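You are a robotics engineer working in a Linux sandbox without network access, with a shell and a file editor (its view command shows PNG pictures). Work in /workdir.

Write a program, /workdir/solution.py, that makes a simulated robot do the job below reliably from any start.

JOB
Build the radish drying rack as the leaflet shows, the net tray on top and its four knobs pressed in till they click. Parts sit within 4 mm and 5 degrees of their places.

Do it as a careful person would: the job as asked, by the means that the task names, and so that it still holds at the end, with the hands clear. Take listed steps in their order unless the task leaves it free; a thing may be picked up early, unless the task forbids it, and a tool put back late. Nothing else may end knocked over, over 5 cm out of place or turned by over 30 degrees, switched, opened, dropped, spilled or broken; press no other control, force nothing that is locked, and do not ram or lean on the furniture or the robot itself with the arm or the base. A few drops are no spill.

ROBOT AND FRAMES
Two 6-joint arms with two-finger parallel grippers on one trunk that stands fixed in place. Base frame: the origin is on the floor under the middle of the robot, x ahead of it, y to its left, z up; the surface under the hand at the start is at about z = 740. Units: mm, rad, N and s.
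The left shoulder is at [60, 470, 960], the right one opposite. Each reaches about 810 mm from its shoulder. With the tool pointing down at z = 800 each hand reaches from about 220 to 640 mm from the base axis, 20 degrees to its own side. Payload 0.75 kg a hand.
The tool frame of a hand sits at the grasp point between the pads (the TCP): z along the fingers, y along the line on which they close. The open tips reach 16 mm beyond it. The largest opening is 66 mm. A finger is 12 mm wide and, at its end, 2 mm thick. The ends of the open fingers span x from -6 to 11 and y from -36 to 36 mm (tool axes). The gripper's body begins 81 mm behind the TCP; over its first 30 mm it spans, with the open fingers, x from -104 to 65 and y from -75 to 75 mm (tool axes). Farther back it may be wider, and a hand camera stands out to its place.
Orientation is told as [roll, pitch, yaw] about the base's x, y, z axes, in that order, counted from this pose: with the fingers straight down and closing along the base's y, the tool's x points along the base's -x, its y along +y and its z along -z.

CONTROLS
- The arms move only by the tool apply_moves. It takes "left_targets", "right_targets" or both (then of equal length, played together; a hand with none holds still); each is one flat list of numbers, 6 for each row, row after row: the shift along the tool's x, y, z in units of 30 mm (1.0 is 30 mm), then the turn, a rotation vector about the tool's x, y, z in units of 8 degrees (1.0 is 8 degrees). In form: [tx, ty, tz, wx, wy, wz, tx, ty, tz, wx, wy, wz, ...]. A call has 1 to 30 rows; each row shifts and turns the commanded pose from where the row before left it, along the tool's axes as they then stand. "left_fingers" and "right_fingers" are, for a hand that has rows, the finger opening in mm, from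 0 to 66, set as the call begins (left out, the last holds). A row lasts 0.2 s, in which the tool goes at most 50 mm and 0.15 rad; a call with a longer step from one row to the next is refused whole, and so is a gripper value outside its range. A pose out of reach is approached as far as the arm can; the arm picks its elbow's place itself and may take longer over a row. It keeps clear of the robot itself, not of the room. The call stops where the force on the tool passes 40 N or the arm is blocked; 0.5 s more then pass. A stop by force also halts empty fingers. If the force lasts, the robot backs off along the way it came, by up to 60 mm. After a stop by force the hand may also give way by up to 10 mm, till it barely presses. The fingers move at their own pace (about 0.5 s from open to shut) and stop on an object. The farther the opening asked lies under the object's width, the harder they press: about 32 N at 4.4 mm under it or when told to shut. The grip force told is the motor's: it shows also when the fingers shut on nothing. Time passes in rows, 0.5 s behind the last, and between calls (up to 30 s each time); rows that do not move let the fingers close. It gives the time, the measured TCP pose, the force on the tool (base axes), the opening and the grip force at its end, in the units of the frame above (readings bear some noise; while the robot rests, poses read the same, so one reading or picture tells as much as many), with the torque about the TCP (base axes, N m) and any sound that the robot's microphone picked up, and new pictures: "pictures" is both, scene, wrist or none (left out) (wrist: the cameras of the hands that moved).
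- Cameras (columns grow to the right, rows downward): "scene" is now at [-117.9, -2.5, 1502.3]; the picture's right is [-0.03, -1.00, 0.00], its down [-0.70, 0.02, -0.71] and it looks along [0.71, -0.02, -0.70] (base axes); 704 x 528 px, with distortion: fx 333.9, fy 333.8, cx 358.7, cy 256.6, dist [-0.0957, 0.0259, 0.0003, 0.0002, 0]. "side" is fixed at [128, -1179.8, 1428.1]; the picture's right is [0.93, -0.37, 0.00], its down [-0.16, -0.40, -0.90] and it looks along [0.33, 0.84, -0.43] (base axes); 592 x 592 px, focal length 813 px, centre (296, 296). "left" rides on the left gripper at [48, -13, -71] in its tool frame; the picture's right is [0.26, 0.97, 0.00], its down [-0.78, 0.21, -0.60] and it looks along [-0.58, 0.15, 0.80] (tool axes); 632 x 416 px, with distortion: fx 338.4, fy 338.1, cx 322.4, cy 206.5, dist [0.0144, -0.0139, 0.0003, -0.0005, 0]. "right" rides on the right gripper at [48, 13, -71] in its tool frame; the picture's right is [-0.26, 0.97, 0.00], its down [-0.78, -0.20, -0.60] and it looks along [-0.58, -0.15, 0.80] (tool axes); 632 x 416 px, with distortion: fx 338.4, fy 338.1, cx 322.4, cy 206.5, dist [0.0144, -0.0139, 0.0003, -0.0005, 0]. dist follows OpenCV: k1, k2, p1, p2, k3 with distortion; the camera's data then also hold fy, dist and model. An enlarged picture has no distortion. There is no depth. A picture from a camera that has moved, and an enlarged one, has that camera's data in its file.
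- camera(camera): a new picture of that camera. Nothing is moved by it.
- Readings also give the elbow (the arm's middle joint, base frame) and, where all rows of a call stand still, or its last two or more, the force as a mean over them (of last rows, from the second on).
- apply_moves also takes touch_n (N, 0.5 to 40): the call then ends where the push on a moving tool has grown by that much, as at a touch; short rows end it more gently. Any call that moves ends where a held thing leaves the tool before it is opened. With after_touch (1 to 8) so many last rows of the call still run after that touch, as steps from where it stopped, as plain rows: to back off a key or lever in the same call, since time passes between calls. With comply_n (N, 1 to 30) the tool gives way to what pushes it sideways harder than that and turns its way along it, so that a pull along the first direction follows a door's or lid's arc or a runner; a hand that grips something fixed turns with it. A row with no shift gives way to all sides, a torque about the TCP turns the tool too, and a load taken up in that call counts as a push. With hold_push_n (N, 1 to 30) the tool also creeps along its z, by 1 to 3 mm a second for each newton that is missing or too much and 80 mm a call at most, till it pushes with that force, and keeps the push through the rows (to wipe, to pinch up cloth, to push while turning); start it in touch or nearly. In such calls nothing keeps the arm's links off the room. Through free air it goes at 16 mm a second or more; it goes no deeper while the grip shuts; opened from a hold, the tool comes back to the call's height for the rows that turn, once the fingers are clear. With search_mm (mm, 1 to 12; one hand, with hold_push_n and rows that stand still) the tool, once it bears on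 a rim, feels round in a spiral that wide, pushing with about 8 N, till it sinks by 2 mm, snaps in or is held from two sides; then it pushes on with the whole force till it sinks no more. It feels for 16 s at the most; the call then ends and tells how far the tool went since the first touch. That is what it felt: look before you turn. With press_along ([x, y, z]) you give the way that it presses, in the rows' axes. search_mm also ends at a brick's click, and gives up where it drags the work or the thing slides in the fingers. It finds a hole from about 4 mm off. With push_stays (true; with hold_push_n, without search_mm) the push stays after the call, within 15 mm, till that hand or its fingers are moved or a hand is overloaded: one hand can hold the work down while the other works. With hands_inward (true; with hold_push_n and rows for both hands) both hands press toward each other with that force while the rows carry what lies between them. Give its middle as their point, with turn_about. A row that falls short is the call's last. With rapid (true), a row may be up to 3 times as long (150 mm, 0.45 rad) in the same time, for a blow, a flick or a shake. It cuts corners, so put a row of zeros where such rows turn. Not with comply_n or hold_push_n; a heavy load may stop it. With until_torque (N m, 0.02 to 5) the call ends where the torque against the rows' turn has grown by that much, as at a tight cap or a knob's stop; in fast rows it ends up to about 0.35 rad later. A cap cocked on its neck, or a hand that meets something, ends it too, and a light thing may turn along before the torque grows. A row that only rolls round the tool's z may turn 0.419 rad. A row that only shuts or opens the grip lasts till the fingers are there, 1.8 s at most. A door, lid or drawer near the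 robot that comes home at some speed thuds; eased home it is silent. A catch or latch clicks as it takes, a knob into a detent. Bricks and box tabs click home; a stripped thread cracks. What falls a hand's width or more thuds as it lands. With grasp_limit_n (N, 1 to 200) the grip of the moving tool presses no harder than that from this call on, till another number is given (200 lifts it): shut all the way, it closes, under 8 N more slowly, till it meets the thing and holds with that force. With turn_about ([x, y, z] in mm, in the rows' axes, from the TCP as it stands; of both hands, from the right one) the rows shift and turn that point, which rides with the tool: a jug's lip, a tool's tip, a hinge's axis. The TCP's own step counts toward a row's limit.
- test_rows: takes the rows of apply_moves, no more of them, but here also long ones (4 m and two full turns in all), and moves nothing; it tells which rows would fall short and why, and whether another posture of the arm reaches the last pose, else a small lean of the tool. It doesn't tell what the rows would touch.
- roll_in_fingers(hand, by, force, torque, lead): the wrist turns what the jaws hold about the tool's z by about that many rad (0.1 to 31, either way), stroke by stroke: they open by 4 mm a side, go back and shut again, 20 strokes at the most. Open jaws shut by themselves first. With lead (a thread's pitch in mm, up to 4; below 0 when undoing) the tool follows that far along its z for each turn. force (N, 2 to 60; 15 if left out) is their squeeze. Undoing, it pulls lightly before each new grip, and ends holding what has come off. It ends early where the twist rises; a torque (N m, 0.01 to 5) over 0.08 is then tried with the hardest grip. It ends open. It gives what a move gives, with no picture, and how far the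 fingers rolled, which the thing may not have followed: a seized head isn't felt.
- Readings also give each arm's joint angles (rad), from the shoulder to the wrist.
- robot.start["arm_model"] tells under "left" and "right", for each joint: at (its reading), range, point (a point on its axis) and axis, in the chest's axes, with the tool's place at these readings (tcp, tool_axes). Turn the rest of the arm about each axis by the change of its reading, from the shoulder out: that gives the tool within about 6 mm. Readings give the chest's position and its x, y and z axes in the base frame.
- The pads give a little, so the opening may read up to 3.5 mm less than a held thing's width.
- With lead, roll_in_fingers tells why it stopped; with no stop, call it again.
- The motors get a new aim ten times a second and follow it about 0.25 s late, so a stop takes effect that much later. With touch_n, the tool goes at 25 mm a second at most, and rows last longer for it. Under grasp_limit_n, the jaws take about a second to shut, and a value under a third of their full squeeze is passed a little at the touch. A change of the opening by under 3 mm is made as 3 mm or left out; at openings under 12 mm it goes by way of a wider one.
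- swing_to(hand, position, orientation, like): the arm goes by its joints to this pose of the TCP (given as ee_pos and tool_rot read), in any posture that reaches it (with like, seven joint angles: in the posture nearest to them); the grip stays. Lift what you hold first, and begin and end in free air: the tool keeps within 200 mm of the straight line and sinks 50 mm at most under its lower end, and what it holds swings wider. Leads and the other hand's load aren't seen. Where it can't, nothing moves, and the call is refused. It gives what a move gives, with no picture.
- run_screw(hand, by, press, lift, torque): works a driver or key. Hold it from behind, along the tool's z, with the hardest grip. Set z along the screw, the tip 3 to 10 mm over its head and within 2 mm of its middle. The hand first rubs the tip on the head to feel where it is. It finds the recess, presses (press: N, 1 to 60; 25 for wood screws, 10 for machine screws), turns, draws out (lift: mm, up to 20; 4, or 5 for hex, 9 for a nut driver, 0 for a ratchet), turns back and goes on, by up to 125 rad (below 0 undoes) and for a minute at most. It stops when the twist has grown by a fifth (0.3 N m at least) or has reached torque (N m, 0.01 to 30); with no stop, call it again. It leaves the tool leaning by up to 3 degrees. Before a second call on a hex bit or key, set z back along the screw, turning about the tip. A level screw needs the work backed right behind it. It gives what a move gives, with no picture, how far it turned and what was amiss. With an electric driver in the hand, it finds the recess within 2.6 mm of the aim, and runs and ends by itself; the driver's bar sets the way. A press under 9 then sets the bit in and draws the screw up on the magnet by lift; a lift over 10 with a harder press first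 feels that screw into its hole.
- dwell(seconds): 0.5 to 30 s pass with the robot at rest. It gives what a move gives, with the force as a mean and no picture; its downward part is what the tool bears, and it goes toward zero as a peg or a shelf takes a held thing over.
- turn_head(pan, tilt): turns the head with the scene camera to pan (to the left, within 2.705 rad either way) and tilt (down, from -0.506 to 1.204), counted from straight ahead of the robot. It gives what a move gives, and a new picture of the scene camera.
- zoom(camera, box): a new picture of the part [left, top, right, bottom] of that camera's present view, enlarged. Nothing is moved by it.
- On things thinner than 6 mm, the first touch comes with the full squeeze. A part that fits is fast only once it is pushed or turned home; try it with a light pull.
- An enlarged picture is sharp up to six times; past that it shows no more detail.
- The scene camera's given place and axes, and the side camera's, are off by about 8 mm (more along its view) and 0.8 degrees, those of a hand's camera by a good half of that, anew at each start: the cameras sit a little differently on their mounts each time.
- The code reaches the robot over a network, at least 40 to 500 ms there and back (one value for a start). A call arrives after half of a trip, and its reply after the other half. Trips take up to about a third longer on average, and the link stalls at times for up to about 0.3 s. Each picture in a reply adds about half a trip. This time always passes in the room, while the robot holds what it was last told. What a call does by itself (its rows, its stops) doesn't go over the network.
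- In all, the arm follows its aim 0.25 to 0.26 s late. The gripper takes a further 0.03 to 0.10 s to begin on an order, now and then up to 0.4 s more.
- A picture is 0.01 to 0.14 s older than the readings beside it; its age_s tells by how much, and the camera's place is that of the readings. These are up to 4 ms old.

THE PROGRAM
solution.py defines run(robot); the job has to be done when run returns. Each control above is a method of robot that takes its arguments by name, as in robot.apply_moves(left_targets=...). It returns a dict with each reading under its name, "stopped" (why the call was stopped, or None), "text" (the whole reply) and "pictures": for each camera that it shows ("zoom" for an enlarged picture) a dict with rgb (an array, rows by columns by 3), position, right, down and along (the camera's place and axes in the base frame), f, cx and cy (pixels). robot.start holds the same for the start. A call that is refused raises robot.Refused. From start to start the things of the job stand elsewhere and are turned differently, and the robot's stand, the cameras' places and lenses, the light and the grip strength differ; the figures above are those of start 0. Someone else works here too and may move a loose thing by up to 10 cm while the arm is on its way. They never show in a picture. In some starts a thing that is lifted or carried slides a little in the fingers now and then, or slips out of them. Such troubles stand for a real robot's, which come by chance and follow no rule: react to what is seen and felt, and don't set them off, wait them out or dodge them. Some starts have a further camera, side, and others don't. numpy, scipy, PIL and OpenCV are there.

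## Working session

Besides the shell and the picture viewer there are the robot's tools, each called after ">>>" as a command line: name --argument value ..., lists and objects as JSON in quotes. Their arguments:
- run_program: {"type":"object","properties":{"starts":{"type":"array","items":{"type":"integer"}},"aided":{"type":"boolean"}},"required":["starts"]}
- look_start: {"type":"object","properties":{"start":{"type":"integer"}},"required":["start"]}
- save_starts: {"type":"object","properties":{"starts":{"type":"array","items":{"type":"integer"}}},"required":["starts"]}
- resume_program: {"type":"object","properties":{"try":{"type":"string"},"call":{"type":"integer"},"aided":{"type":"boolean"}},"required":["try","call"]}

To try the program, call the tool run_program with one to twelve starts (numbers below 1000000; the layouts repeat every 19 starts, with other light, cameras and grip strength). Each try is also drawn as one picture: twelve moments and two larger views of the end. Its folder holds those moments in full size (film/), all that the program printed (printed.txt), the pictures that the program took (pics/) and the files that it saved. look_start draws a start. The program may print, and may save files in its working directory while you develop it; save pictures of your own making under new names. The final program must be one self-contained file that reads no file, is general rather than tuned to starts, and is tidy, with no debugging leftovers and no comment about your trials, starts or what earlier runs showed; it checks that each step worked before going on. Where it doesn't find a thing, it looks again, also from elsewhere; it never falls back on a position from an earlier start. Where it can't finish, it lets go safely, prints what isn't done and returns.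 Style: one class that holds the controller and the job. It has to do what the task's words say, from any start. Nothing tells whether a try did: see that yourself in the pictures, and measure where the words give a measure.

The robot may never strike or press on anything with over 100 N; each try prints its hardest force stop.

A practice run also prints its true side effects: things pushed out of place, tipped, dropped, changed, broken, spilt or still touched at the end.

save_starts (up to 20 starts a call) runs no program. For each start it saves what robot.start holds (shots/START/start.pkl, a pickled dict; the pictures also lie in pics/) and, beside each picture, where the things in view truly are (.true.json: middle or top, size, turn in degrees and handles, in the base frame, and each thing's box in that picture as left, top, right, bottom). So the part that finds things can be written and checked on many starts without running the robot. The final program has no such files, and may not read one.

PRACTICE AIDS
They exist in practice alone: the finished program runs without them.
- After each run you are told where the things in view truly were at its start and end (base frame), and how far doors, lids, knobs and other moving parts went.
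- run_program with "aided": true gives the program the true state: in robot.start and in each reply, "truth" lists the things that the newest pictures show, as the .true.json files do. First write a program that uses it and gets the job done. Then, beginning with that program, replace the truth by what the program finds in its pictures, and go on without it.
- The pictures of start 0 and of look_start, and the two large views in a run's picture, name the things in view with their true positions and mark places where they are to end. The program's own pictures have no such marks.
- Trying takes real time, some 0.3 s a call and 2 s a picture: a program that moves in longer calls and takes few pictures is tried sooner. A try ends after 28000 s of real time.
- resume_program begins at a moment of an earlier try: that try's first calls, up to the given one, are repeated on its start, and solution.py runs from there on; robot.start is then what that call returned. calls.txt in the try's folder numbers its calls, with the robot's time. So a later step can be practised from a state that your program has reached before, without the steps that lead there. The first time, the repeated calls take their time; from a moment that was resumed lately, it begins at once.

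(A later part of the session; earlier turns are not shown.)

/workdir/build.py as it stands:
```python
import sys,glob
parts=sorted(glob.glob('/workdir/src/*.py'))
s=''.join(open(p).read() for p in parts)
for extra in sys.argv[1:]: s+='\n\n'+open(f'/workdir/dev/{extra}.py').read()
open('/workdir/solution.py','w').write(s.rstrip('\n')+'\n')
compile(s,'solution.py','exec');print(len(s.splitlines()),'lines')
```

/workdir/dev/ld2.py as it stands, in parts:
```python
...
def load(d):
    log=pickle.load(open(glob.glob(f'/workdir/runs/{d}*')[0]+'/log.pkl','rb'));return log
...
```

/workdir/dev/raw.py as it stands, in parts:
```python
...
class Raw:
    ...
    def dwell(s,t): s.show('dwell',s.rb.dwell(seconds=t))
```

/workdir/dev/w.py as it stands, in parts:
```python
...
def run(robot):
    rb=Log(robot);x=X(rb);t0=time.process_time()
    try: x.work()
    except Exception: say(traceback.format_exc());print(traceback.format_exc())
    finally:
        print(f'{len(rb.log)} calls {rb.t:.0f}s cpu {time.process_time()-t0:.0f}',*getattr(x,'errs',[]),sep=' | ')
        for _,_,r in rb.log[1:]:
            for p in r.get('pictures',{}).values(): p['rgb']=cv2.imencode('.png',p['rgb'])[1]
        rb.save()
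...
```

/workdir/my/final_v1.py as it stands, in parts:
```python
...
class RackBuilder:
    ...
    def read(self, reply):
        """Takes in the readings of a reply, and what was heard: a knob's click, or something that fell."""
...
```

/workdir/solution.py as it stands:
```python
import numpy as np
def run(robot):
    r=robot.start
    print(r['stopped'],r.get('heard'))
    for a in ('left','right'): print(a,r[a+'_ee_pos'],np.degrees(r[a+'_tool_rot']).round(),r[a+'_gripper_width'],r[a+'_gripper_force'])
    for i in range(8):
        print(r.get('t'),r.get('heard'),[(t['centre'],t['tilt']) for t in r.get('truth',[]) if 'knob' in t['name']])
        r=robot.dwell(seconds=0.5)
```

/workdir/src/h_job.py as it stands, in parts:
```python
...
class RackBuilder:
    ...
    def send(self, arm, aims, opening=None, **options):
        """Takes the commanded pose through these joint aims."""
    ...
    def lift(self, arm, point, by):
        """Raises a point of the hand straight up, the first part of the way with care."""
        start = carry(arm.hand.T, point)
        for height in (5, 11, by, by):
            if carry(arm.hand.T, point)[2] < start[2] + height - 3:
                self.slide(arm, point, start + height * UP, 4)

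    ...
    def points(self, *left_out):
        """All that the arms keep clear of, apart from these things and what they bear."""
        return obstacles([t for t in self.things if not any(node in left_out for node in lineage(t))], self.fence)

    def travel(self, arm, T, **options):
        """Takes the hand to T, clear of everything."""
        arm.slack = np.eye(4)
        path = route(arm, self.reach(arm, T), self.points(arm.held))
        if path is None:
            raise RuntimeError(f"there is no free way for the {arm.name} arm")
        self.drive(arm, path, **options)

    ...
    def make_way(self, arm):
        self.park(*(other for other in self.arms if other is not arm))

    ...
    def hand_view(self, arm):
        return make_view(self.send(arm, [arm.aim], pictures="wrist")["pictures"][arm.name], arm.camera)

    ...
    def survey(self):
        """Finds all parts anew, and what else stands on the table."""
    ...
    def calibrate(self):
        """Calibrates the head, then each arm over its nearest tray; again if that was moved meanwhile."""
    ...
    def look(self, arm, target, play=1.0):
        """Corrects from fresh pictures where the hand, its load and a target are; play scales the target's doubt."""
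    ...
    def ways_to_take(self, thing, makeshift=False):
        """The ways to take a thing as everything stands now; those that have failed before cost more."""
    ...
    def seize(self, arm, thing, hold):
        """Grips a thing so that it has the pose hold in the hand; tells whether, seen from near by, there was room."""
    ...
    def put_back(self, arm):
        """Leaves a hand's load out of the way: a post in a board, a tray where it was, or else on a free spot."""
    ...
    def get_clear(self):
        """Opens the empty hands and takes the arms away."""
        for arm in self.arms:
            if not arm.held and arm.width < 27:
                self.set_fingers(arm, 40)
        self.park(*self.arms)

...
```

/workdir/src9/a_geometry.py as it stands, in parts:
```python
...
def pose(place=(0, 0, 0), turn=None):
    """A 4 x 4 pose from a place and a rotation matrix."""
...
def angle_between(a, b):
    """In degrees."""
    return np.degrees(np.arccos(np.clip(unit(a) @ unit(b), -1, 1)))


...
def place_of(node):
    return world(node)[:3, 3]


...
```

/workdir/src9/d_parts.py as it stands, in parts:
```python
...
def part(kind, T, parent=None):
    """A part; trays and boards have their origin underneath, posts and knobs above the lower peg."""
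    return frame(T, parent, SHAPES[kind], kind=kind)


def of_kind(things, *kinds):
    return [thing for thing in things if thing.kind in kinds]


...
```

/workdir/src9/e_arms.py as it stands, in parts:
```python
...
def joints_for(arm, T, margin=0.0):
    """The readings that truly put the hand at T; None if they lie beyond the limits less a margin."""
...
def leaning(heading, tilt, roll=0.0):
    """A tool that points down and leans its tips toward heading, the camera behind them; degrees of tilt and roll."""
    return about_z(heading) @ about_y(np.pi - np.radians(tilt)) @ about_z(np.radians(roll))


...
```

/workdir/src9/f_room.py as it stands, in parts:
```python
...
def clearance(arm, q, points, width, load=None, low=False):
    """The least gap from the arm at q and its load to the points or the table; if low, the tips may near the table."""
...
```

>>> resume_program --try "086_start165" --call 560 --aided true

```text
start 165: the program ran to its end; ended at 1141 s after 8 calls; force stops 0; side effects: rack knob3 on the floor; picture: runs/087_start165/film.png
truly, at the start (base frame, mm): drip tray middle [587.0, 186.0, 756.0], turned 71.0 degrees; slatted tray middle [509.0, 619.0, 756.0], turned 51.0 degrees; net tray middle [499.0, -183.0, 756.0], turned 110.0 degrees; bamboo post middle [407.0, 413.0, 785.0], turned -88.0 degrees; bamboo post middle [427.0, -1.0, 785.0], turned -90.0 degrees; bamboo post middle [455.0, 414.0, 785.0], turned -88.0 degrees; bamboo post middle [475.0, -1.0, 785.0], turned -90.0 degrees; bamboo post middle [503.0, 416.0, 785.0], turned -88.0 degrees; bamboo post middle [523.0, 0.0, 785.0], turned -90.0 degrees; bamboo post middle [551.0, 417.0, 785.0], turned -88.0 degrees; bamboo post middle [571.0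, 0.0, 785.0], turned -90.0 degrees; corner knob middle [350.0, 77.0, 752.0], turned -30.0 degrees; corner knob middle [329.0, -95.0, 752.0], turned -7.0 degrees; corner knob middle [406.0, 137.0, 752.0], turned 145.0 degrees; corner knob middle [327.0, 282.0, 752.0], turned 155.0 degrees; peg board middle [431.0, 413.0, 748.0], turned -88.0 degrees
truly, at the end (base frame, mm): drip tray middle [431.0, 187.0, 756.0], turned 91.0 degrees; slatted tray middle [431.0, 187.0, 846.0], turned -89.0 degrees; net tray middle [431.0, 188.0, 936.0], turned 91.0 degrees; bamboo post middle [498.0, 298.0, 801.0], turned -105.0 degrees; bamboo post middle [501.0, 78.0, 801.0], turned -96.0 degrees; bamboo post middle [362.0, 296.0, 801.0], turned -104.0 degrees; bamboo post middle [365.0, 76.0, 801.0], turned -121.0 degrees; bamboo post middle [498.0, 298.0, 891.0], turned -104.0 degrees; bamboo post middle [501.0, 79.0, 891.0], turned -73.0 degrees; bamboo post middle [362.0, 296.0, 891.0], turned -104.0 degrees; bamboo post middle [365.0, 77.0, 891.0], turned -74.0 degrees; corner knob middle [337.0, -202.0, 752.0], turned 90.0 degrees; corner knob middle [329.0, -95.0, 752.0], turned -7.0 degrees; corner knob middle [376.0, -281.0, 752.0], turned -90.0 degrees; corner knob middle [-667.0, 1011.0, 12.0], turned 110.0 degrees; peg board middle [434.0, 413.0, 748.0], turned -88.0 degrees
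stopped in row 14 (left hand): the held thing left the tool; the commanded pose is now the measured one thud, thud
left [350.1, 717.1, 1003.3] [-0.  2.  5.] 9.0 0.0
right [320.2, -641.8, 1058.2] [  4.  -2. -30.] 28.4 0.1
1129.9 thud, thud [([337.0, -202.0, 752.0], 90), ([329.0, -95.0, 752.0], 90), ([376.0, -281.0, 752.0], 90), ([-162.0, 860.0, 81.0], 171)]
1131.2 thud [([337.0, -202.0, 752.0], 90), ([329.0, -95.0, 752.0], 90), ([376.0, -281.0, 752.0], 90), ([-665.0, 1012.0, 12.0], 77)]
1132.5 None [([337.0, -202.0, 752.0], 90), ([329.0, -95.0, 752.0], 90), ([376.0, -281.0, 752.0], 90), ([-667.0, 1011.0, 12.0], 90)]
1133.9 None [([337.0, -202.0, 752.0], 90), ([329.0, -95.0, 752.0], 90), ([376.0, -281.0, 752.0], 90), ([-667.0, 1011.0, 12.0], 90)]
1135.2 None [([337.0, -202.0, 752.0], 90), ([329.0, -95.0, 752.0], 90), ([376.0, -281.0, 752.0], 90), ([-667.0, 1011.0, 12.0], 90)]
1136.5 None [([337.0, -202.0, 752.0], 90), ([329.0, -95.0, 752.0], 90), ([376.0, -281.0, 752.0], 90), ([-667.0, 1011.0, 12.0], 90)]
1137.8 None [([337.0, -202.0, 752.0], 90), ([329.0, -95.0, 752.0], 90), ([376.0, -281.0, 752.0], 90), ([-667.0, 1011.0, 12.0], 90)]
1139.1 None [([337.0, -202.0, 752.0], 90), ([329.0, -95.0, 752.0], 90), ([376.0, -281.0, 752.0], 90), ([-667.0, 1011.0, 12.0], 90)]
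```

>>> resume_program --try "086_start167" --call 792 --aided true

```text
start 167: the program ran to its end; ended at 1328 s after 8 calls; force stops 0; side effects: rack knob1 on the floor; picture: runs/088_start167/film.png
truly, at the start (base frame, mm): drip tray middle [558.0, -129.0, 756.0], turned -179.0 degrees; slatted tray middle [537.0, 290.0, 756.0], turned 34.0 degrees; net tray middle [525.0, -495.0, 756.0], turned 141.0 degrees; bamboo post middle [489.0, 88.0, 785.0], turned -85.0 degrees; bamboo post middle [404.0, -269.0, 785.0], turned -94.0 degrees; bamboo post middle [537.0, 93.0, 785.0], turned -85.0 degrees; bamboo post middle [452.0, -273.0, 785.0], turned -94.0 degrees; bamboo post middle [584.0, 97.0, 785.0], turned -85.0 degrees; bamboo post middle [500.0, -276.0, 785.0], turned -94.0 degrees; bamboo post middle [632.0, 101.0, 785.0], turned -85.0 degrees; bamboo post middle [548.0, -279.0, 785.0], turned -94.0 degrees; corner knob middle [363.0, -80.0, 752.0], turned -37.0 degrees; corner knob middle [397.0, -133.0, 752.0], turned -94.0 degrees; corner knob middle [331.0, 20.0, 752.0], turned -68.0 degrees; corner knob middle [307.0, -41.0, 752.0], turned 90.0 degrees; peg board middle [428.0, -271.0, 748.0], turned -94.0 degrees
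truly, at the end (base frame, mm): drip tray middle [470.0, -89.0, 756.0], turned 107.0 degrees; slatted tray middle [470.0, -89.0, 846.0], turned -73.0 degrees; net tray middle [470.0, -89.0, 936.0], turned -74.0 degrees; bamboo post middle [504.0, 36.0, 801.0], turned -103.0 degrees; bamboo post middle [567.0, -174.0, 801.0], turned -18.0 degrees; bamboo post middle [374.0, -3.0, 801.0], turned -88.0 degrees; bamboo post middle [437.0, -214.0, 801.0], turned -88.0 degrees; bamboo post middle [504.0, 36.0, 891.0], turned -89.0 degrees; bamboo post middle [567.0, -175.0, 891.0], turned -104.0 degrees; bamboo post middle [374.0, -3.0, 891.0], turned -119.0 degrees; bamboo post middle [437.0, -214.0, 891.0], turned -90.0 degrees; corner knob middle [567.0, -175.0, 957.0], turned 178.0 degrees; corner knob middle [50.0, -564.0, 12.0], turned 90.0 degrees; corner knob middle [504.0, 36.0, 957.0], turned 69.0 degrees; corner knob middle [374.0, -3.0, 957.0], turned 170.0 degrees; peg board middle [428.0, -270.0, 748.0], turned -95.0 degrees
stopped in row 25 (right hand): the held thing left the tool; the commanded pose is now the measured one thud, thud, thud
left [325.6, 636.6, 1055.3] [-5.  0. 34.] 0.0 18.2
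right [434.5, -589.2, 1005.0] [10.  3. -6.] 0.0 1.6
1319.8 thud, thud, thud [([567.0, -175.0, 957.0], 0), ([29.0, -561.0, 39.0], 29), ([504.0, 36.0, 957.0], 0), ([374.0, -3.0, 957.0], 0)]
1320.9 None [([567.0, -175.0, 957.0], 0), ([50.0, -564.0, 12.0], 90), ([504.0, 36.0, 957.0], 0), ([374.0, -3.0, 957.0], 0)]
1322.0 None [([567.0, -175.0, 957.0], 0), ([50.0, -564.0, 12.0], 90), ([504.0, 36.0, 957.0], 0), ([374.0, -3.0, 957.0], 0)]
1323.1 None [([567.0, -175.0, 957.0], 0), ([50.0, -564.0, 12.0], 90), ([504.0, 36.0, 957.0], 0), ([374.0, -3.0, 957.0], 0)]
1324.1 None [([567.0, -175.0, 957.0], 0), ([50.0, -564.0, 12.0], 90), ([504.0, 36.0, 957.0], 0), ([374.0, -3.0, 957.0], 0)]
1325.2 None [([567.0, -175.0, 957.0], 0), ([50.0, -564.0, 12.0], 90), ([504.0, 36.0, 957.0], 0), ([374.0, -3.0, 957.0], 0)]
1326.3 None [([567.0, -175.0, 957.0], 0), ([50.0, -564.0, 12.0], 90), ([504.0, 36.0, 957.0], 0), ([374.0, -3.0, 957.0], 0)]
1327.3 None [([567.0, -175.0, 957.0], 0), ([50.0, -564.0, 12.0], 90), ([504.0, 36.0, 957.0], 0), ([374.0, -3.0, 957.0], 0)]
```

```bash
cd /workdir && cp my/final_v1.py solution.py && cat > my/s3.py <<'EOF'
# every loss of a knob or post in the logs: height of the hand, and how far the part went
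import pickle,numpy as np,glob,re
np.set_printoptions(precision=0,suppress=True,linewidth=200)
for f in sorted(glob.glob('/workdir/runs/0[5-8]*/dbg.txt')):
    txt=open(f).read();ev=list(re.finditer(r'\[(\d+) \d+s\] !!! the (?:(?:knob|post) slipped out of the (\w+) hand|(\w+) arm stopped: [^\n]*left the tool)',txt))
    if not ev: continue
    d=f[:-8]
    try: log=pickle.load(open(d+'/log.pkl','rb'))
    except Exception as e: continue
    for m in ev:
        n,a=int(m[1]),m[2] or m[3];mv=list(re.finditer(r'(?:MOVE|PUT BACK) (\w+)([^\n]*)',txt[:m.start()]))[-1];kind=mv[1]
        if kind not in('knob','post') or n>=len(log): continue
        g=max(i for i in range(n) if log[i][1].get(a+'_fingers')==0);r=log[n][2];p=np.array(r[a+'_ee_pos'])
        def ks(r): return [np.array(t['centre']) for t in r.get('truth',[]) if kind in t['name']]
        later=[log[i][2] for i in range(n,min(n+14,len(log))) if log[i][0]=='turn_head']
        before=[c for i in range(g,-1,-1) if log[i][0]=='turn_head' for c in ks(log[i][2])][:8 if kind=='post' else 4]+ks(log[g][2])
        now=[c for c in ks(r) if all(np.linalg.norm(c-b)>4 for b in ks(log[g][2]))]
        end=[c for c in (ks(later[0]) if later else []) if all(np.linalg.norm(c-b)>4 for b in before) and (c[2]<780 or kind=='knob' and c[2]<950)]
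        print(d[-12:],n,kind,'grip',log[g][1].get('grasp_limit_n'),'w',log[g][2][a+'_gripper_width'],'hand',p,'h',round(p[2]-755),'rot',np.degrees(r[a+'_tool_rot']),'now',*now[:1],'end',*end[:1],'ran',*[round(np.linalg.norm((c-p)[:2])) for c in (end or now)[:1]])
EOF
python my/s3.py
```

```text
/063_start92 111 knob grip 200 w 31.8 hand [516.  34. 889.] h 134 rot [  0. -26. -84.] now [505.  13. 752.] end [504.  27. 752.] ran 13
/068_start89 482 post grip 200 w 17.4 hand [365. 679. 786.] h 31 rot [ -5. -32.   5.] now [365. 693. 750.] end [365. 693. 750.] ran 14
/069_start89 89 knob grip 200 w 22.5 hand [333. 741. 780.] h 25 rot [   2.   -1. -177.] now [333. 747. 834.] end [350. 746. 752.] ran 18
/069_start89 805 knob grip 200 w 22.5 hand [ 296.  -32. 1058.] h 303 rot [  1. -25.  -3.] now [ 718. -300.   31.] end [ 887. -416.   12.] ran 705
/069_start96 290 post grip 200 w 17.4 hand [ 584. -127.  782.] h 27 rot [  1. -21.  61.] now [ 584. -126.  750.] end [ 584. -126.  750.] ran 1
071_start105 572 knob grip 200 w 22.4 hand [382. 125. 999.] h 244 rot [ 0. 90. 88.] now [356.  64. 752.] end [356.  66. 752.] ran 64
072_start115 120 knob grip 200 w 22.7 hand [445. 490. 796.] h 41 rot [-1. -1. -0.] now [349. 473. 753.] end [385. 818.  12.] ran 334
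072_start118 565 post grip 200 w 14.0 hand [ 501. -246.  840.] h 85 rot [  1. -22. 102.] now [ 532. -273.  776.] end [ 533. -257.  764.] ran 34
072_start120 63 knob grip 200 w 22.3 hand [ 414. -655.  794.] h 39 rot [ 0. -1. -5.] now [ 408. -654.  850.] end [ 409. -654.  752.] ran 5
074_start124 677 knob grip 200 w 22.6 hand [ 485. -156. 1000.] h 245 rot [ 40.  87. -48.] now [417.  74. 760.] end [421.  71. 760.] ran 236
/074_start45 598 knob grip 200 w 22.5 hand [ 336. -238.  876.] h 121 rot [ -2. -30. 127.] now [ 326. -228.  752.] end [ 326. -228.  752.] ran 15
077_start144 522 knob grip 200 w 22.5 hand [ 378.  172. 1013.] h 258 rot [-31.  -8. -38.] now [ 388.  194. 1053.] end [-64. 543.  12.] ran 577
077_start147 690 knob grip 200 w 22.6 hand [418. 359. 988.] h 233 rot [-38.  29.  18.] now [124. 366. 424.] end [ 32. 379.  12.] ran 387
081_start115 607 knob grip 4 w 23.2 hand [ 446.  121. 1006.] h 251 rot [-37.  35.  19.] now [457.  62. 752.] end [457.  62. 752.] ran 60
081_start124 67 knob grip 4 w 23.4 hand [345. -48. 779.] h 24 rot [  0.  -9. -75.] now end ran
081_start124 651 knob grip 4 w 23.4 hand [420. 256. 872.] h 117 rot [  3. -11.  -0.] now [361. 258. 752.] end [361. 258. 752.] ran 59
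085_start156 91 knob grip 8 w 33.0 hand [664. 148. 873.] h 118 rot [ -4. -38. -29.] now [581.  93. 752.] end [581.  93. 752.] ran 100
/085_start45 62 knob grip 8 w 23.1 hand [ 451. -534.  790.] h 36 rot [ 2. 13.  0.] now [ 458. -538.  752.] end [ 458. -538.  752.] ran 7
```

```bash
cd /workdir && cat > dev/drop.py <<'EOF'
_X=X
class X(_X):
    def work(s):
        s.calibrate();conds=[(240,0),(240,45),(240,12),(120,45),(240,70),(240,0),(120,70),(240,12),(240,25),(120,45),(240,0),(240,45),(240,12),(240,70),(240,25),(240,90)]
        def knobs(): return [np.array(t['centre']) for t in s.robot.truth if 'knob' in t['name']]
        for h,off in conds:
          for attempt in range(2):
            try:
                s.survey();K=knobs();best=None
                ways=sorted([w for k in of_kind(s.things,'knob') for w in s.ways_to_take(k)[:8] if abs(angle_between(w.hold[:3,2],-UP)-80)<16 and w.hold[0,2]>0],key=lambda w:w.cost)
                for w in ways:
                    a=w.arm;pts=s.points(w.thing)
                    for x,y,hd in itertools.product((330,370),(200,300,100),(-90,-70,-110,-50)):
                        T=pose((x,y*a.side,755+h),leaning(np.radians(hd*a.side),angle_between(w.hold[:3,2],-UP)-off));q=joints_for(a,T,0.05)
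                        if q is not None and clearance(a,q,pts,23,part('knob',w.hold))>25: best=(w,T);break
                    if best: break
                if not best: print('no way',h,off);break
                w,T=best;a=w.arm;s.make_way(a)
                if not s.seize(a,w.thing,w.hold): continue
                s.lift(a,TCP,HOVER);s.look(a,None);s.travel(a,T);s.hand_view(a)
                t0=min((t for t in s.robot.truth if 'knob' in t['name']),key=lambda t:np.linalg.norm(t['centre']-place_of(a.hand)));p=np.array(t0['centre'])
                s.things.remove(a.held);a.held=None;s.send(a,[a.aim],opening=27);s.robot.dwell(seconds=2)
                e=min((t for t in s.robot.truth if t['name']==t0['name'] and all(np.linalg.norm(t['centre']-k)>2 for k in K)),key=lambda t:np.linalg.norm((t['centre']-p)[:2]))
                print(f'h{h} off{off} tilt{t0["tilt"]} at',p,'ran',(e['centre']-p)[:2],int(np.linalg.norm((e['centre']-p)[:2])),'z',e['centre'][2]);break
            except Exception as e:
                print('err',h,off,str(e)[:50])
                for a in s.arms:
                    if a.held: s.put_back(a)
                s.get_clear()
EOF
python build.py dbg w drop
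```

```text
2343 lines
```

>>> run_program --starts '[154,157]' --aided true

```text
start 154: the program ran to its end; ended at 181 s after 65 calls; force stops 0; side effects: rack knob2 is still touched; picture: runs/089_start154/film.png
truly, at the start (base frame, mm): drip tray middle [487.0, -50.0, 756.0], turned -85.0 degrees; slatted tray middle [485.0, 442.0, 756.0], turned -134.0 degrees; net tray middle [515.0, -418.0, 756.0], turned 132.0 degrees; bamboo post middle [550.0, 144.0, 785.0], turned -81.0 degrees; bamboo post middle [463.0, -217.0, 785.0], turned -91.0 degrees; bamboo post middle [597.0, 151.0, 785.0], turned -81.0 degrees; bamboo post middle [511.0, -218.0, 785.0], turned -91.0 degrees; bamboo post middle [645.0, 159.0, 785.0], turned -81.0 degrees; bamboo post middle [559.0, -218.0, 785.0], turned -91.0 degrees; bamboo post middle [692.0, 166.0, 785.0], turned -81.0 degrees; bamboo post middle [607.0, -219.0, 785.0], turned -91.0 degrees; corner knob middle [392.0, 162.0, 752.0], turned 158.0 degrees; corner knob middle [316.0, -134.0, 752.0], turned 140.0 degrees; corner knob middle [407.0, 244.0, 752.0], turned -27.0 degrees; corner knob middle [336.0, 101.0, 752.0], turned 123.0 degrees; peg board middle [487.0, -217.0, 748.0], turned -91.0 degrees
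truly, at the end (base frame, mm): drip tray middle [487.0, -50.0, 756.0], turned -85.0 degrees; slatted tray middle [485.0, 442.0, 756.0], turned -134.0 degrees; net tray middle [515.0, -418.0, 756.0], turned 132.0 degrees; bamboo post middle [550.0, 144.0, 785.0], turned -81.0 degrees; bamboo post middle [463.0, -217.0, 785.0], turned -91.0 degrees; bamboo post middle [597.0, 151.0, 785.0], turned -81.0 degrees; bamboo post middle [511.0, -218.0, 785.0], turned -91.0 degrees; bamboo post middle [645.0, 159.0, 785.0], turned -81.0 degrees; bamboo post middle [559.0, -218.0, 785.0], turned -91.0 degrees; bamboo post middle [692.0, 166.0, 785.0], turned -81.0 degrees; bamboo post middle [607.0, -219.0, 785.0], turned -91.0 degrees; corner knob middle [392.0, 162.0, 752.0], turned 158.0 degrees; corner knob middle [316.0, -134.0, 752.0], turned 140.0 degrees; corner knob middle [387.0, 257.0, 784.0], turned 106.0 degrees; corner knob middle [336.0, 101.0, 752.0], turned 123.0 degrees; peg board middle [574.0, 147.0, 748.0], turned -81.0 degrees
s.robot.truth if 'post' in u['name'] and u is not t and np.linalg.norm(u['centre'][:2]-s.site[:2,3])<140 and u['centre'][2]>795)
                                                                                                                                                                                     ~~~~~~^^^^^^
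TypeError: 'NoneType' object is not subscriptable

During handling of the above exception, another exception occurred:

Traceback (most recent call last):
  File "solution.py", line 2302, in run
    try: x.work()
         ~~~~~~^^
  File "solution.py", line 2342, in work
    if a.held: s.put_back(a)
               ~~~~~~~~~~^^^
  File "solution.py", line 2249, in put_back
    say(_n(s),'PUT BACK',arm.held.kind);super().put_back(arm)
                                        ~~~~~~~~~~~~~~~~^^^^^
  File "solution.py", line 1992, in put_back
    return self.leave(arm, seat, goal)
           ~~~~~~~~~~^^^^^^^^^^^^^^^^^
  File "solution.py", line 2294, in leave
    t=arm.held;super().leave(arm,seat,goal)
               ~~~~~~~~~~~~~^^^^^^^^^^^^^^^
  File "solution.py", line 1840, in leave
    self.look(arm, seat)
    ~~~~~~~~~^^^^^^^^^^^
  File "solution.py", line 2239, in look
    if K and K.kind=='knob' and arm.held: s._h+=f' w={arm.width:.1f} tilt {angle_between(world(K)[:3,2],UP):.0f} '+s.truly(K).split('sway')[0]
                                                                                                                   ~~~~~~~^^^
  File "solution.py", line 2268, in truly
    return f"t{t['tilt']} z{t['centre'][2]:.0f} sway "+''.join(str(min(9,u['tilt'])) for u in s.robot.truth if 'post' in u['name'] and u is not t and np.linalg.norm(u['centre'][:2]-s.site[:2,3])<140 and u['centre'][2]>795)
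                                                       ~~~~~~~^^^^^^^^^^^^^^^^^^^^^^^^^^^^^^^^^^^^^^^^^^^^^^^^^^^^^^^^^^^^^^^^^^^^^^^^^^^^^^^^^^^^^^^^^^^^^^^^^^^^^^^^^^^^^^^^^^^^^^^^^^^^^^^^^^^^^^^^^^^^^^^^^^^^^^^^^^^^^^^^
  File "solution.py", line 2268, in <genexpr>
    return f"t{t['tilt']} z{t['centre'][2]:.0f} sway "+''.join(str(min(9,u['tilt'])) for u in s.robot.truth if 'post' in u['name'] and u is not t and np.linalg.norm(u['centre'][:2]-s.site[:2,3])<140 and u['centre'][2]>795)
                                                                                                                                                                                     ~~~~~~^^^^^^
TypeError: 'NoneType' object is not subscriptable

66 calls 181s cpu 41

start 157: the program ran to its end; ended at 193 s after 68 calls; force stops 0; side effects: rack knob3 is still touched; picture: runs/089_start157/film.png
truly, at the start (base frame, mm): drip tray middle [561.0, 42.0, 756.0], turned -137.0 degrees; slatted tray middle [538.0, 455.0, 756.0], turned -13.0 degrees; net tray middle [470.0, -414.0, 756.0], turned 139.0 degrees; bamboo post middle [416.0, 250.0, 785.0], turned -98.0 degrees; bamboo post middle [438.0, -171.0, 785.0], turned -91.0 degrees; bamboo post middle [464.0, 244.0, 785.0], turned -98.0 degrees; bamboo post middle [486.0, -172.0, 785.0], turned -91.0 degrees; bamboo post middle [511.0, 237.0, 785.0], turned -98.0 degrees; bamboo post middle [534.0, -173.0, 785.0], turned -91.0 degrees; bamboo post middle [559.0, 230.0, 785.0], turned -98.0 degrees; bamboo post middle [582.0, -174.0, 785.0], turned -91.0 degrees; corner knob middle [370.0, 65.0, 752.0], turned 165.0 degrees; corner knob middle [290.0, -85.0, 752.0], turned -62.0 degrees; corner knob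 middle [334.0, 133.0, 752.0], turned 135.0 degrees; corner knob middle [375.0, -34.0, 752.0], turned 54.0 degrees; peg board middle [440.0, 247.0, 748.0], turned -98.0 degrees
truly, at the end (base frame, mm): drip tray middle [561.0, 42.0, 756.0], turned -137.0 degrees; slatted tray middle [538.0, 455.0, 756.0], turned -13.0 degrees; net tray middle [470.0, -414.0, 756.0], turned 139.0 degrees; bamboo post middle [416.0, 250.0, 785.0], turned -98.0 degrees; bamboo post middle [438.0, -171.0, 785.0], turned -91.0 degrees; bamboo post middle [464.0, 244.0, 785.0], turned -98.0 degrees; bamboo post middle [486.0, -172.0, 785.0], turned -91.0 degrees; bamboo post middle [511.0, 237.0, 785.0], turned -98.0 degrees; bamboo post middle [534.0, -173.0, 785.0], turned -91.0 degrees; bamboo post middle [559.0, 230.0, 785.0], turned -98.0 degrees; bamboo post middle [582.0, -174.0, 785.0], turned -91.0 degrees; corner knob middle [370.0, 65.0, 752.0], turned 165.0 degrees; corner knob middle [290.0, -85.0, 752.0], turned -62.0 degrees; corner knob middle [334.0, 133.0, 752.0], turned 135.0 degrees; corner knob middle [367.0, -73.0, 782.0], turned 89.0 degrees; peg board middle [462.0, -171.0, 748.0], turned -91.0 degrees
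s.robot.truth if 'post' in u['name'] and u is not t and np.linalg.norm(u['centre'][:2]-s.site[:2,3])<140 and u['centre'][2]>795)
                                                                                                                                                                                     ~~~~~~^^^^^^
TypeError: 'NoneType' object is not subscriptable

During handling of the above exception, another exception occurred:

Traceback (most recent call last):
  File "solution.py", line 2302, in run
    try: x.work()
         ~~~~~~^^
  File "solution.py", line 2342, in work
    if a.held: s.put_back(a)
               ~~~~~~~~~~^^^
  File "solution.py", line 2249, in put_back
    say(_n(s),'PUT BACK',arm.held.kind);super().put_back(arm)
                                        ~~~~~~~~~~~~~~~~^^^^^
  File "solution.py", line 1992, in put_back
    return self.leave(arm, seat, goal)
           ~~~~~~~~~~^^^^^^^^^^^^^^^^^
  File "solution.py", line 2294, in leave
    t=arm.held;super().leave(arm,seat,goal)
               ~~~~~~~~~~~~~^^^^^^^^^^^^^^^
  File "solution.py", line 1840, in leave
    self.look(arm, seat)
    ~~~~~~~~~^^^^^^^^^^^
  File "solution.py", line 2239, in look
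    if K and K.kind=='knob' and arm.held: s._h+=f' w={arm.width:.1f} tilt {angle_between(world(K)[:3,2],UP):.0f} '+s.truly(K).split('sway')[0]
                                                                                                                   ~~~~~~~^^^
  File "solution.py", line 2268, in truly
    return f"t{t['tilt']} z{t['centre'][2]:.0f} sway "+''.join(str(min(9,u['tilt'])) for u in s.robot.truth if 'post' in u['name'] and u is not t and np.linalg.norm(u['centre'][:2]-s.site[:2,3])<140 and u['centre'][2]>795)
                                                       ~~~~~~~^^^^^^^^^^^^^^^^^^^^^^^^^^^^^^^^^^^^^^^^^^^^^^^^^^^^^^^^^^^^^^^^^^^^^^^^^^^^^^^^^^^^^^^^^^^^^^^^^^^^^^^^^^^^^^^^^^^^^^^^^^^^^^^^^^^^^^^^^^^^^^^^^^^^^^^^^^^^^^^^
  File "solution.py", line 2268, in <genexpr>
    return f"t{t['tilt']} z{t['centre'][2]:.0f} sway "+''.join(str(min(9,u['tilt'])) for u in s.robot.truth if 'post' in u['name'] and u is not t and np.linalg.norm(u['centre'][:2]-s.site[:2,3])<140 and u['centre'][2]>795)
                                                                                                                                                                                     ~~~~~~^^^^^^
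TypeError: 'NoneType' object is not subscriptable

69 calls 193s cpu 41
```

```bash
cd /workdir && sed -i 's/s.calibrate();conds/s.site=np.eye(4);s.calibrate();conds/' dev/drop.py && sed -i 's/except Exception: say(traceback.format_exc());print(traceback.format_exc())/except Exception: say(traceback.format_exc());print(traceback.format_exc()[-300:])/' dev/dbg.py && python build.py dbg w drop
```

```text
2343 lines
```

>>> run_program --starts '[154,157]' --aided true

```text
start 154: the program ran to its end; ended at 998 s after 340 calls; force stops 0; side effects: none; picture: runs/090_start154/film.png
truly, at the start (base frame, mm): drip tray middle [487.0, -50.0, 756.0], turned -85.0 degrees; slatted tray middle [485.0, 442.0, 756.0], turned -134.0 degrees; net tray middle [515.0, -418.0, 756.0], turned 132.0 degrees; bamboo post middle [550.0, 144.0, 785.0], turned -81.0 degrees; bamboo post middle [463.0, -217.0, 785.0], turned -91.0 degrees; bamboo post middle [597.0, 151.0, 785.0], turned -81.0 degrees; bamboo post middle [511.0, -218.0, 785.0], turned -91.0 degrees; bamboo post middle [645.0, 159.0, 785.0], turned -81.0 degrees; bamboo post middle [559.0, -218.0, 785.0], turned -91.0 degrees; bamboo post middle [692.0, 166.0, 785.0], turned -81.0 degrees; bamboo post middle [607.0, -219.0, 785.0], turned -91.0 degrees; corner knob middle [392.0, 162.0, 752.0], turned 158.0 degrees; corner knob middle [316.0, -134.0, 752.0], turned 140.0 degrees; corner knob middle [407.0, 244.0, 752.0], turned -27.0 degrees; corner knob middle [336.0, 101.0, 752.0], turned 123.0 degrees; peg board middle [487.0, -217.0, 748.0], turned -91.0 degrees
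truly, at the end (base frame, mm): drip tray middle [487.0, -50.0, 756.0], turned -85.0 degrees; slatted tray middle [485.0, 442.0, 756.0], turned -134.0 degrees; net tray middle [515.0, -418.0, 756.0], turned 132.0 degrees; bamboo post middle [550.0, 144.0, 785.0], turned -81.0 degrees; bamboo post middle [463.0, -217.0, 785.0], turned -91.0 degrees; bamboo post middle [597.0, 151.0, 785.0], turned -81.0 degrees; bamboo post middle [511.0, -218.0, 785.0], turned -91.0 degrees; bamboo post middle [645.0, 159.0, 785.0], turned -81.0 degrees; bamboo post middle [559.0, -218.0, 785.0], turned -91.0 degrees; bamboo post middle [692.0, 166.0, 785.0], turned -81.0 degrees; bamboo post middle [607.0, -219.0, 785.0], turned -91.0 degrees; corner knob middle [392.0, 162.0, 752.0], turned 158.0 degrees; corner knob middle [316.0, -134.0, 752.0], turned 140.0 degrees; corner knob middle [335.0, 184.0, 752.0], turned 21.0 degrees; corner knob middle [336.0, 101.0, 752.0], turned 123.0 degrees
h240 off0 tilt180 at [328. 191. 998.] ran [ 7. -7.] 9 z 752.0
err 240 45 the knob is not where it was
err 240 45 the knob is not where it was
err 240 12 the knob is not where it was
err 240 12 the knob is not where it was
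err 120 45 the knob is not where it was
err 120 45 the knob is not where it was
err 240 70 the knob is not where it was
err 240 70 the knob is not where it was
err 240 0 the knob is not where it was
err 240 0 the knob is not where it was
err 120 70 the knob is not where it was
err 120 70 the knob is not where it was
err 240 12 the knob is not where it was
err 240 12 the knob is not where it was
err 240 25 the knob is not where it was
err 240 25 the knob is not where it was
err 120 45 the knob is not where it was
err 120 45 the knob is not where it was
err 240 0 the knob is not where it was
err 240 0 the knob is not where it was
err 240 45 the knob is not where it was
err 240 45 the knob is not where it was
err 240 12 the knob is not where it was
err 240 12 the knob is not where it was
err 240 70 the knob is not where it was
err 240 70 the knob is not where it was
err 240 25 the knob is not where it was
err 240 25 the knob is not where it was
err 240 90 the knob is not where it was
err 240 90 the knob is not where it was
341 calls 998s cpu 281

start 157: the program ran to its end; ended at 1343 s after 485 calls; force stops 0; side effects: rack knob3 on the floor; picture: runs/090_start157/film.png
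truly, at the start (base frame, mm): drip tray middle [561.0, 42.0, 756.0], turned -137.0 degrees; slatted tray middle [538.0, 455.0, 756.0], turned -13.0 degrees; net tray middle [470.0, -414.0, 756.0], turned 139.0 degrees; bamboo post middle [416.0, 250.0, 785.0], turned -98.0 degrees; bamboo post middle [438.0, -171.0, 785.0], turned -91.0 degrees; bamboo post middle [464.0, 244.0, 785.0], turned -98.0 degrees; bamboo post middle [486.0, -172.0, 785.0], turned -91.0 degrees; bamboo post middle [511.0, 237.0, 785.0], turned -98.0 degrees; bamboo post middle [534.0, -173.0, 785.0], turned -91.0 degrees; bamboo post middle [559.0, 230.0, 785.0], turned -98.0 degrees; bamboo post middle [582.0, -174.0, 785.0], turned -91.0 degrees; corner knob middle [370.0, 65.0, 752.0], turned 165.0 degrees; corner knob middle [290.0, -85.0, 752.0], turned -62.0 degrees; corner knob middle [334.0, 133.0, 752.0], turned 135.0 degrees; corner knob middle [375.0, -34.0, 752.0], turned 54.0 degrees; peg board middle [440.0, 247.0, 748.0], turned -98.0 degrees
truly, at the end (base frame, mm): drip tray middle [561.0, 42.0, 756.0], turned -137.0 degrees; slatted tray middle [538.0, 455.0, 756.0], turned -13.0 degrees; net tray middle [471.0, -414.0, 756.0], turned 139.0 degrees; bamboo post middle [416.0, 250.0, 785.0], turned -98.0 degrees; bamboo post middle [438.0, -171.0, 785.0], turned -91.0 degrees; bamboo post middle [464.0, 244.0, 785.0], turned -98.0 degrees; bamboo post middle [486.0, -172.0, 785.0], turned -91.0 degrees; bamboo post middle [511.0, 237.0, 785.0], turned -98.0 degrees; bamboo post middle [534.0, -173.0, 785.0], turned -91.0 degrees; bamboo post middle [559.0, 230.0, 785.0], turned -98.0 degrees; bamboo post middle [582.0, -174.0, 785.0], turned -91.0 degrees; corner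 knob middle [328.0, 206.0, 756.0], turned -14.0 degrees; corner knob middle [358.0, -326.0, 752.0], turned -45.0 degrees; corner knob middle [340.0, 139.0, 752.0], turned 45.0 degrees; corner knob middle [240.0, -886.0, 12.0], turned -118.0 degrees; peg board middle [462.0, -171.0, 748.0], turned -91.0 degrees
h240 off0 tilt157 at [ 330. -183.  997.] ran [0. 0.] 0 z 773.0
h240 off45 tilt134 at [328. 201. 992.] ran [ 12. -62.] 63 z 752.0
err 240 12 the knob is not where it was
err 240 12 the knob is not where it was
err 120 45 the knob is not where it was
err 120 45 the knob is not where it was
err 240 70 the knob is not where it was
err 240 70 the knob is not where it was
h240 off0 tilt158 at [329. 199. 993.] ran [-1.  7.] 7 z 756.0
h120 off70 tilt111 at [ 336. -186.  873.] ran [ -2. -30.] 30 z 752.0
h240 off12 tilt168 at [ 332. -188. 1000.] ran [-39. -17.] 42 z 752.0
h240 off25 tilt154 at [ 334. -189.  994.] ran [  24. -137.] 139 z 752.0
no way 120 45
no way 240 0
no way 240 45
no way 240 12
no way 240 70
no way 240 25
no way 240 90
486 calls 1343s cpu 210
```

```bash
cd /workdir && python build.py && md5sum solution.py my/final_v1.py && wc -l src/*.py && ls runs | tail -5
```

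```text
2164 lines
a48bd21790370c25f1721c177e292106  solution.py
a48bd21790370c25f1721c177e292106  my/final_v1.py
    19 src/0_head.py
   105 src/a_geometry.py
   127 src/b_shapes.py
   244 src/c_vision.py
   137 src/d_parts.py
   222 src/dd_search.py
   184 src/e_arms.py
    81 src/f_room.py
   201 src/g_plans.py
   844 src/h_job.py
  2164 total
088_start167
089_start154
089_start157
090_start154
090_start157
```

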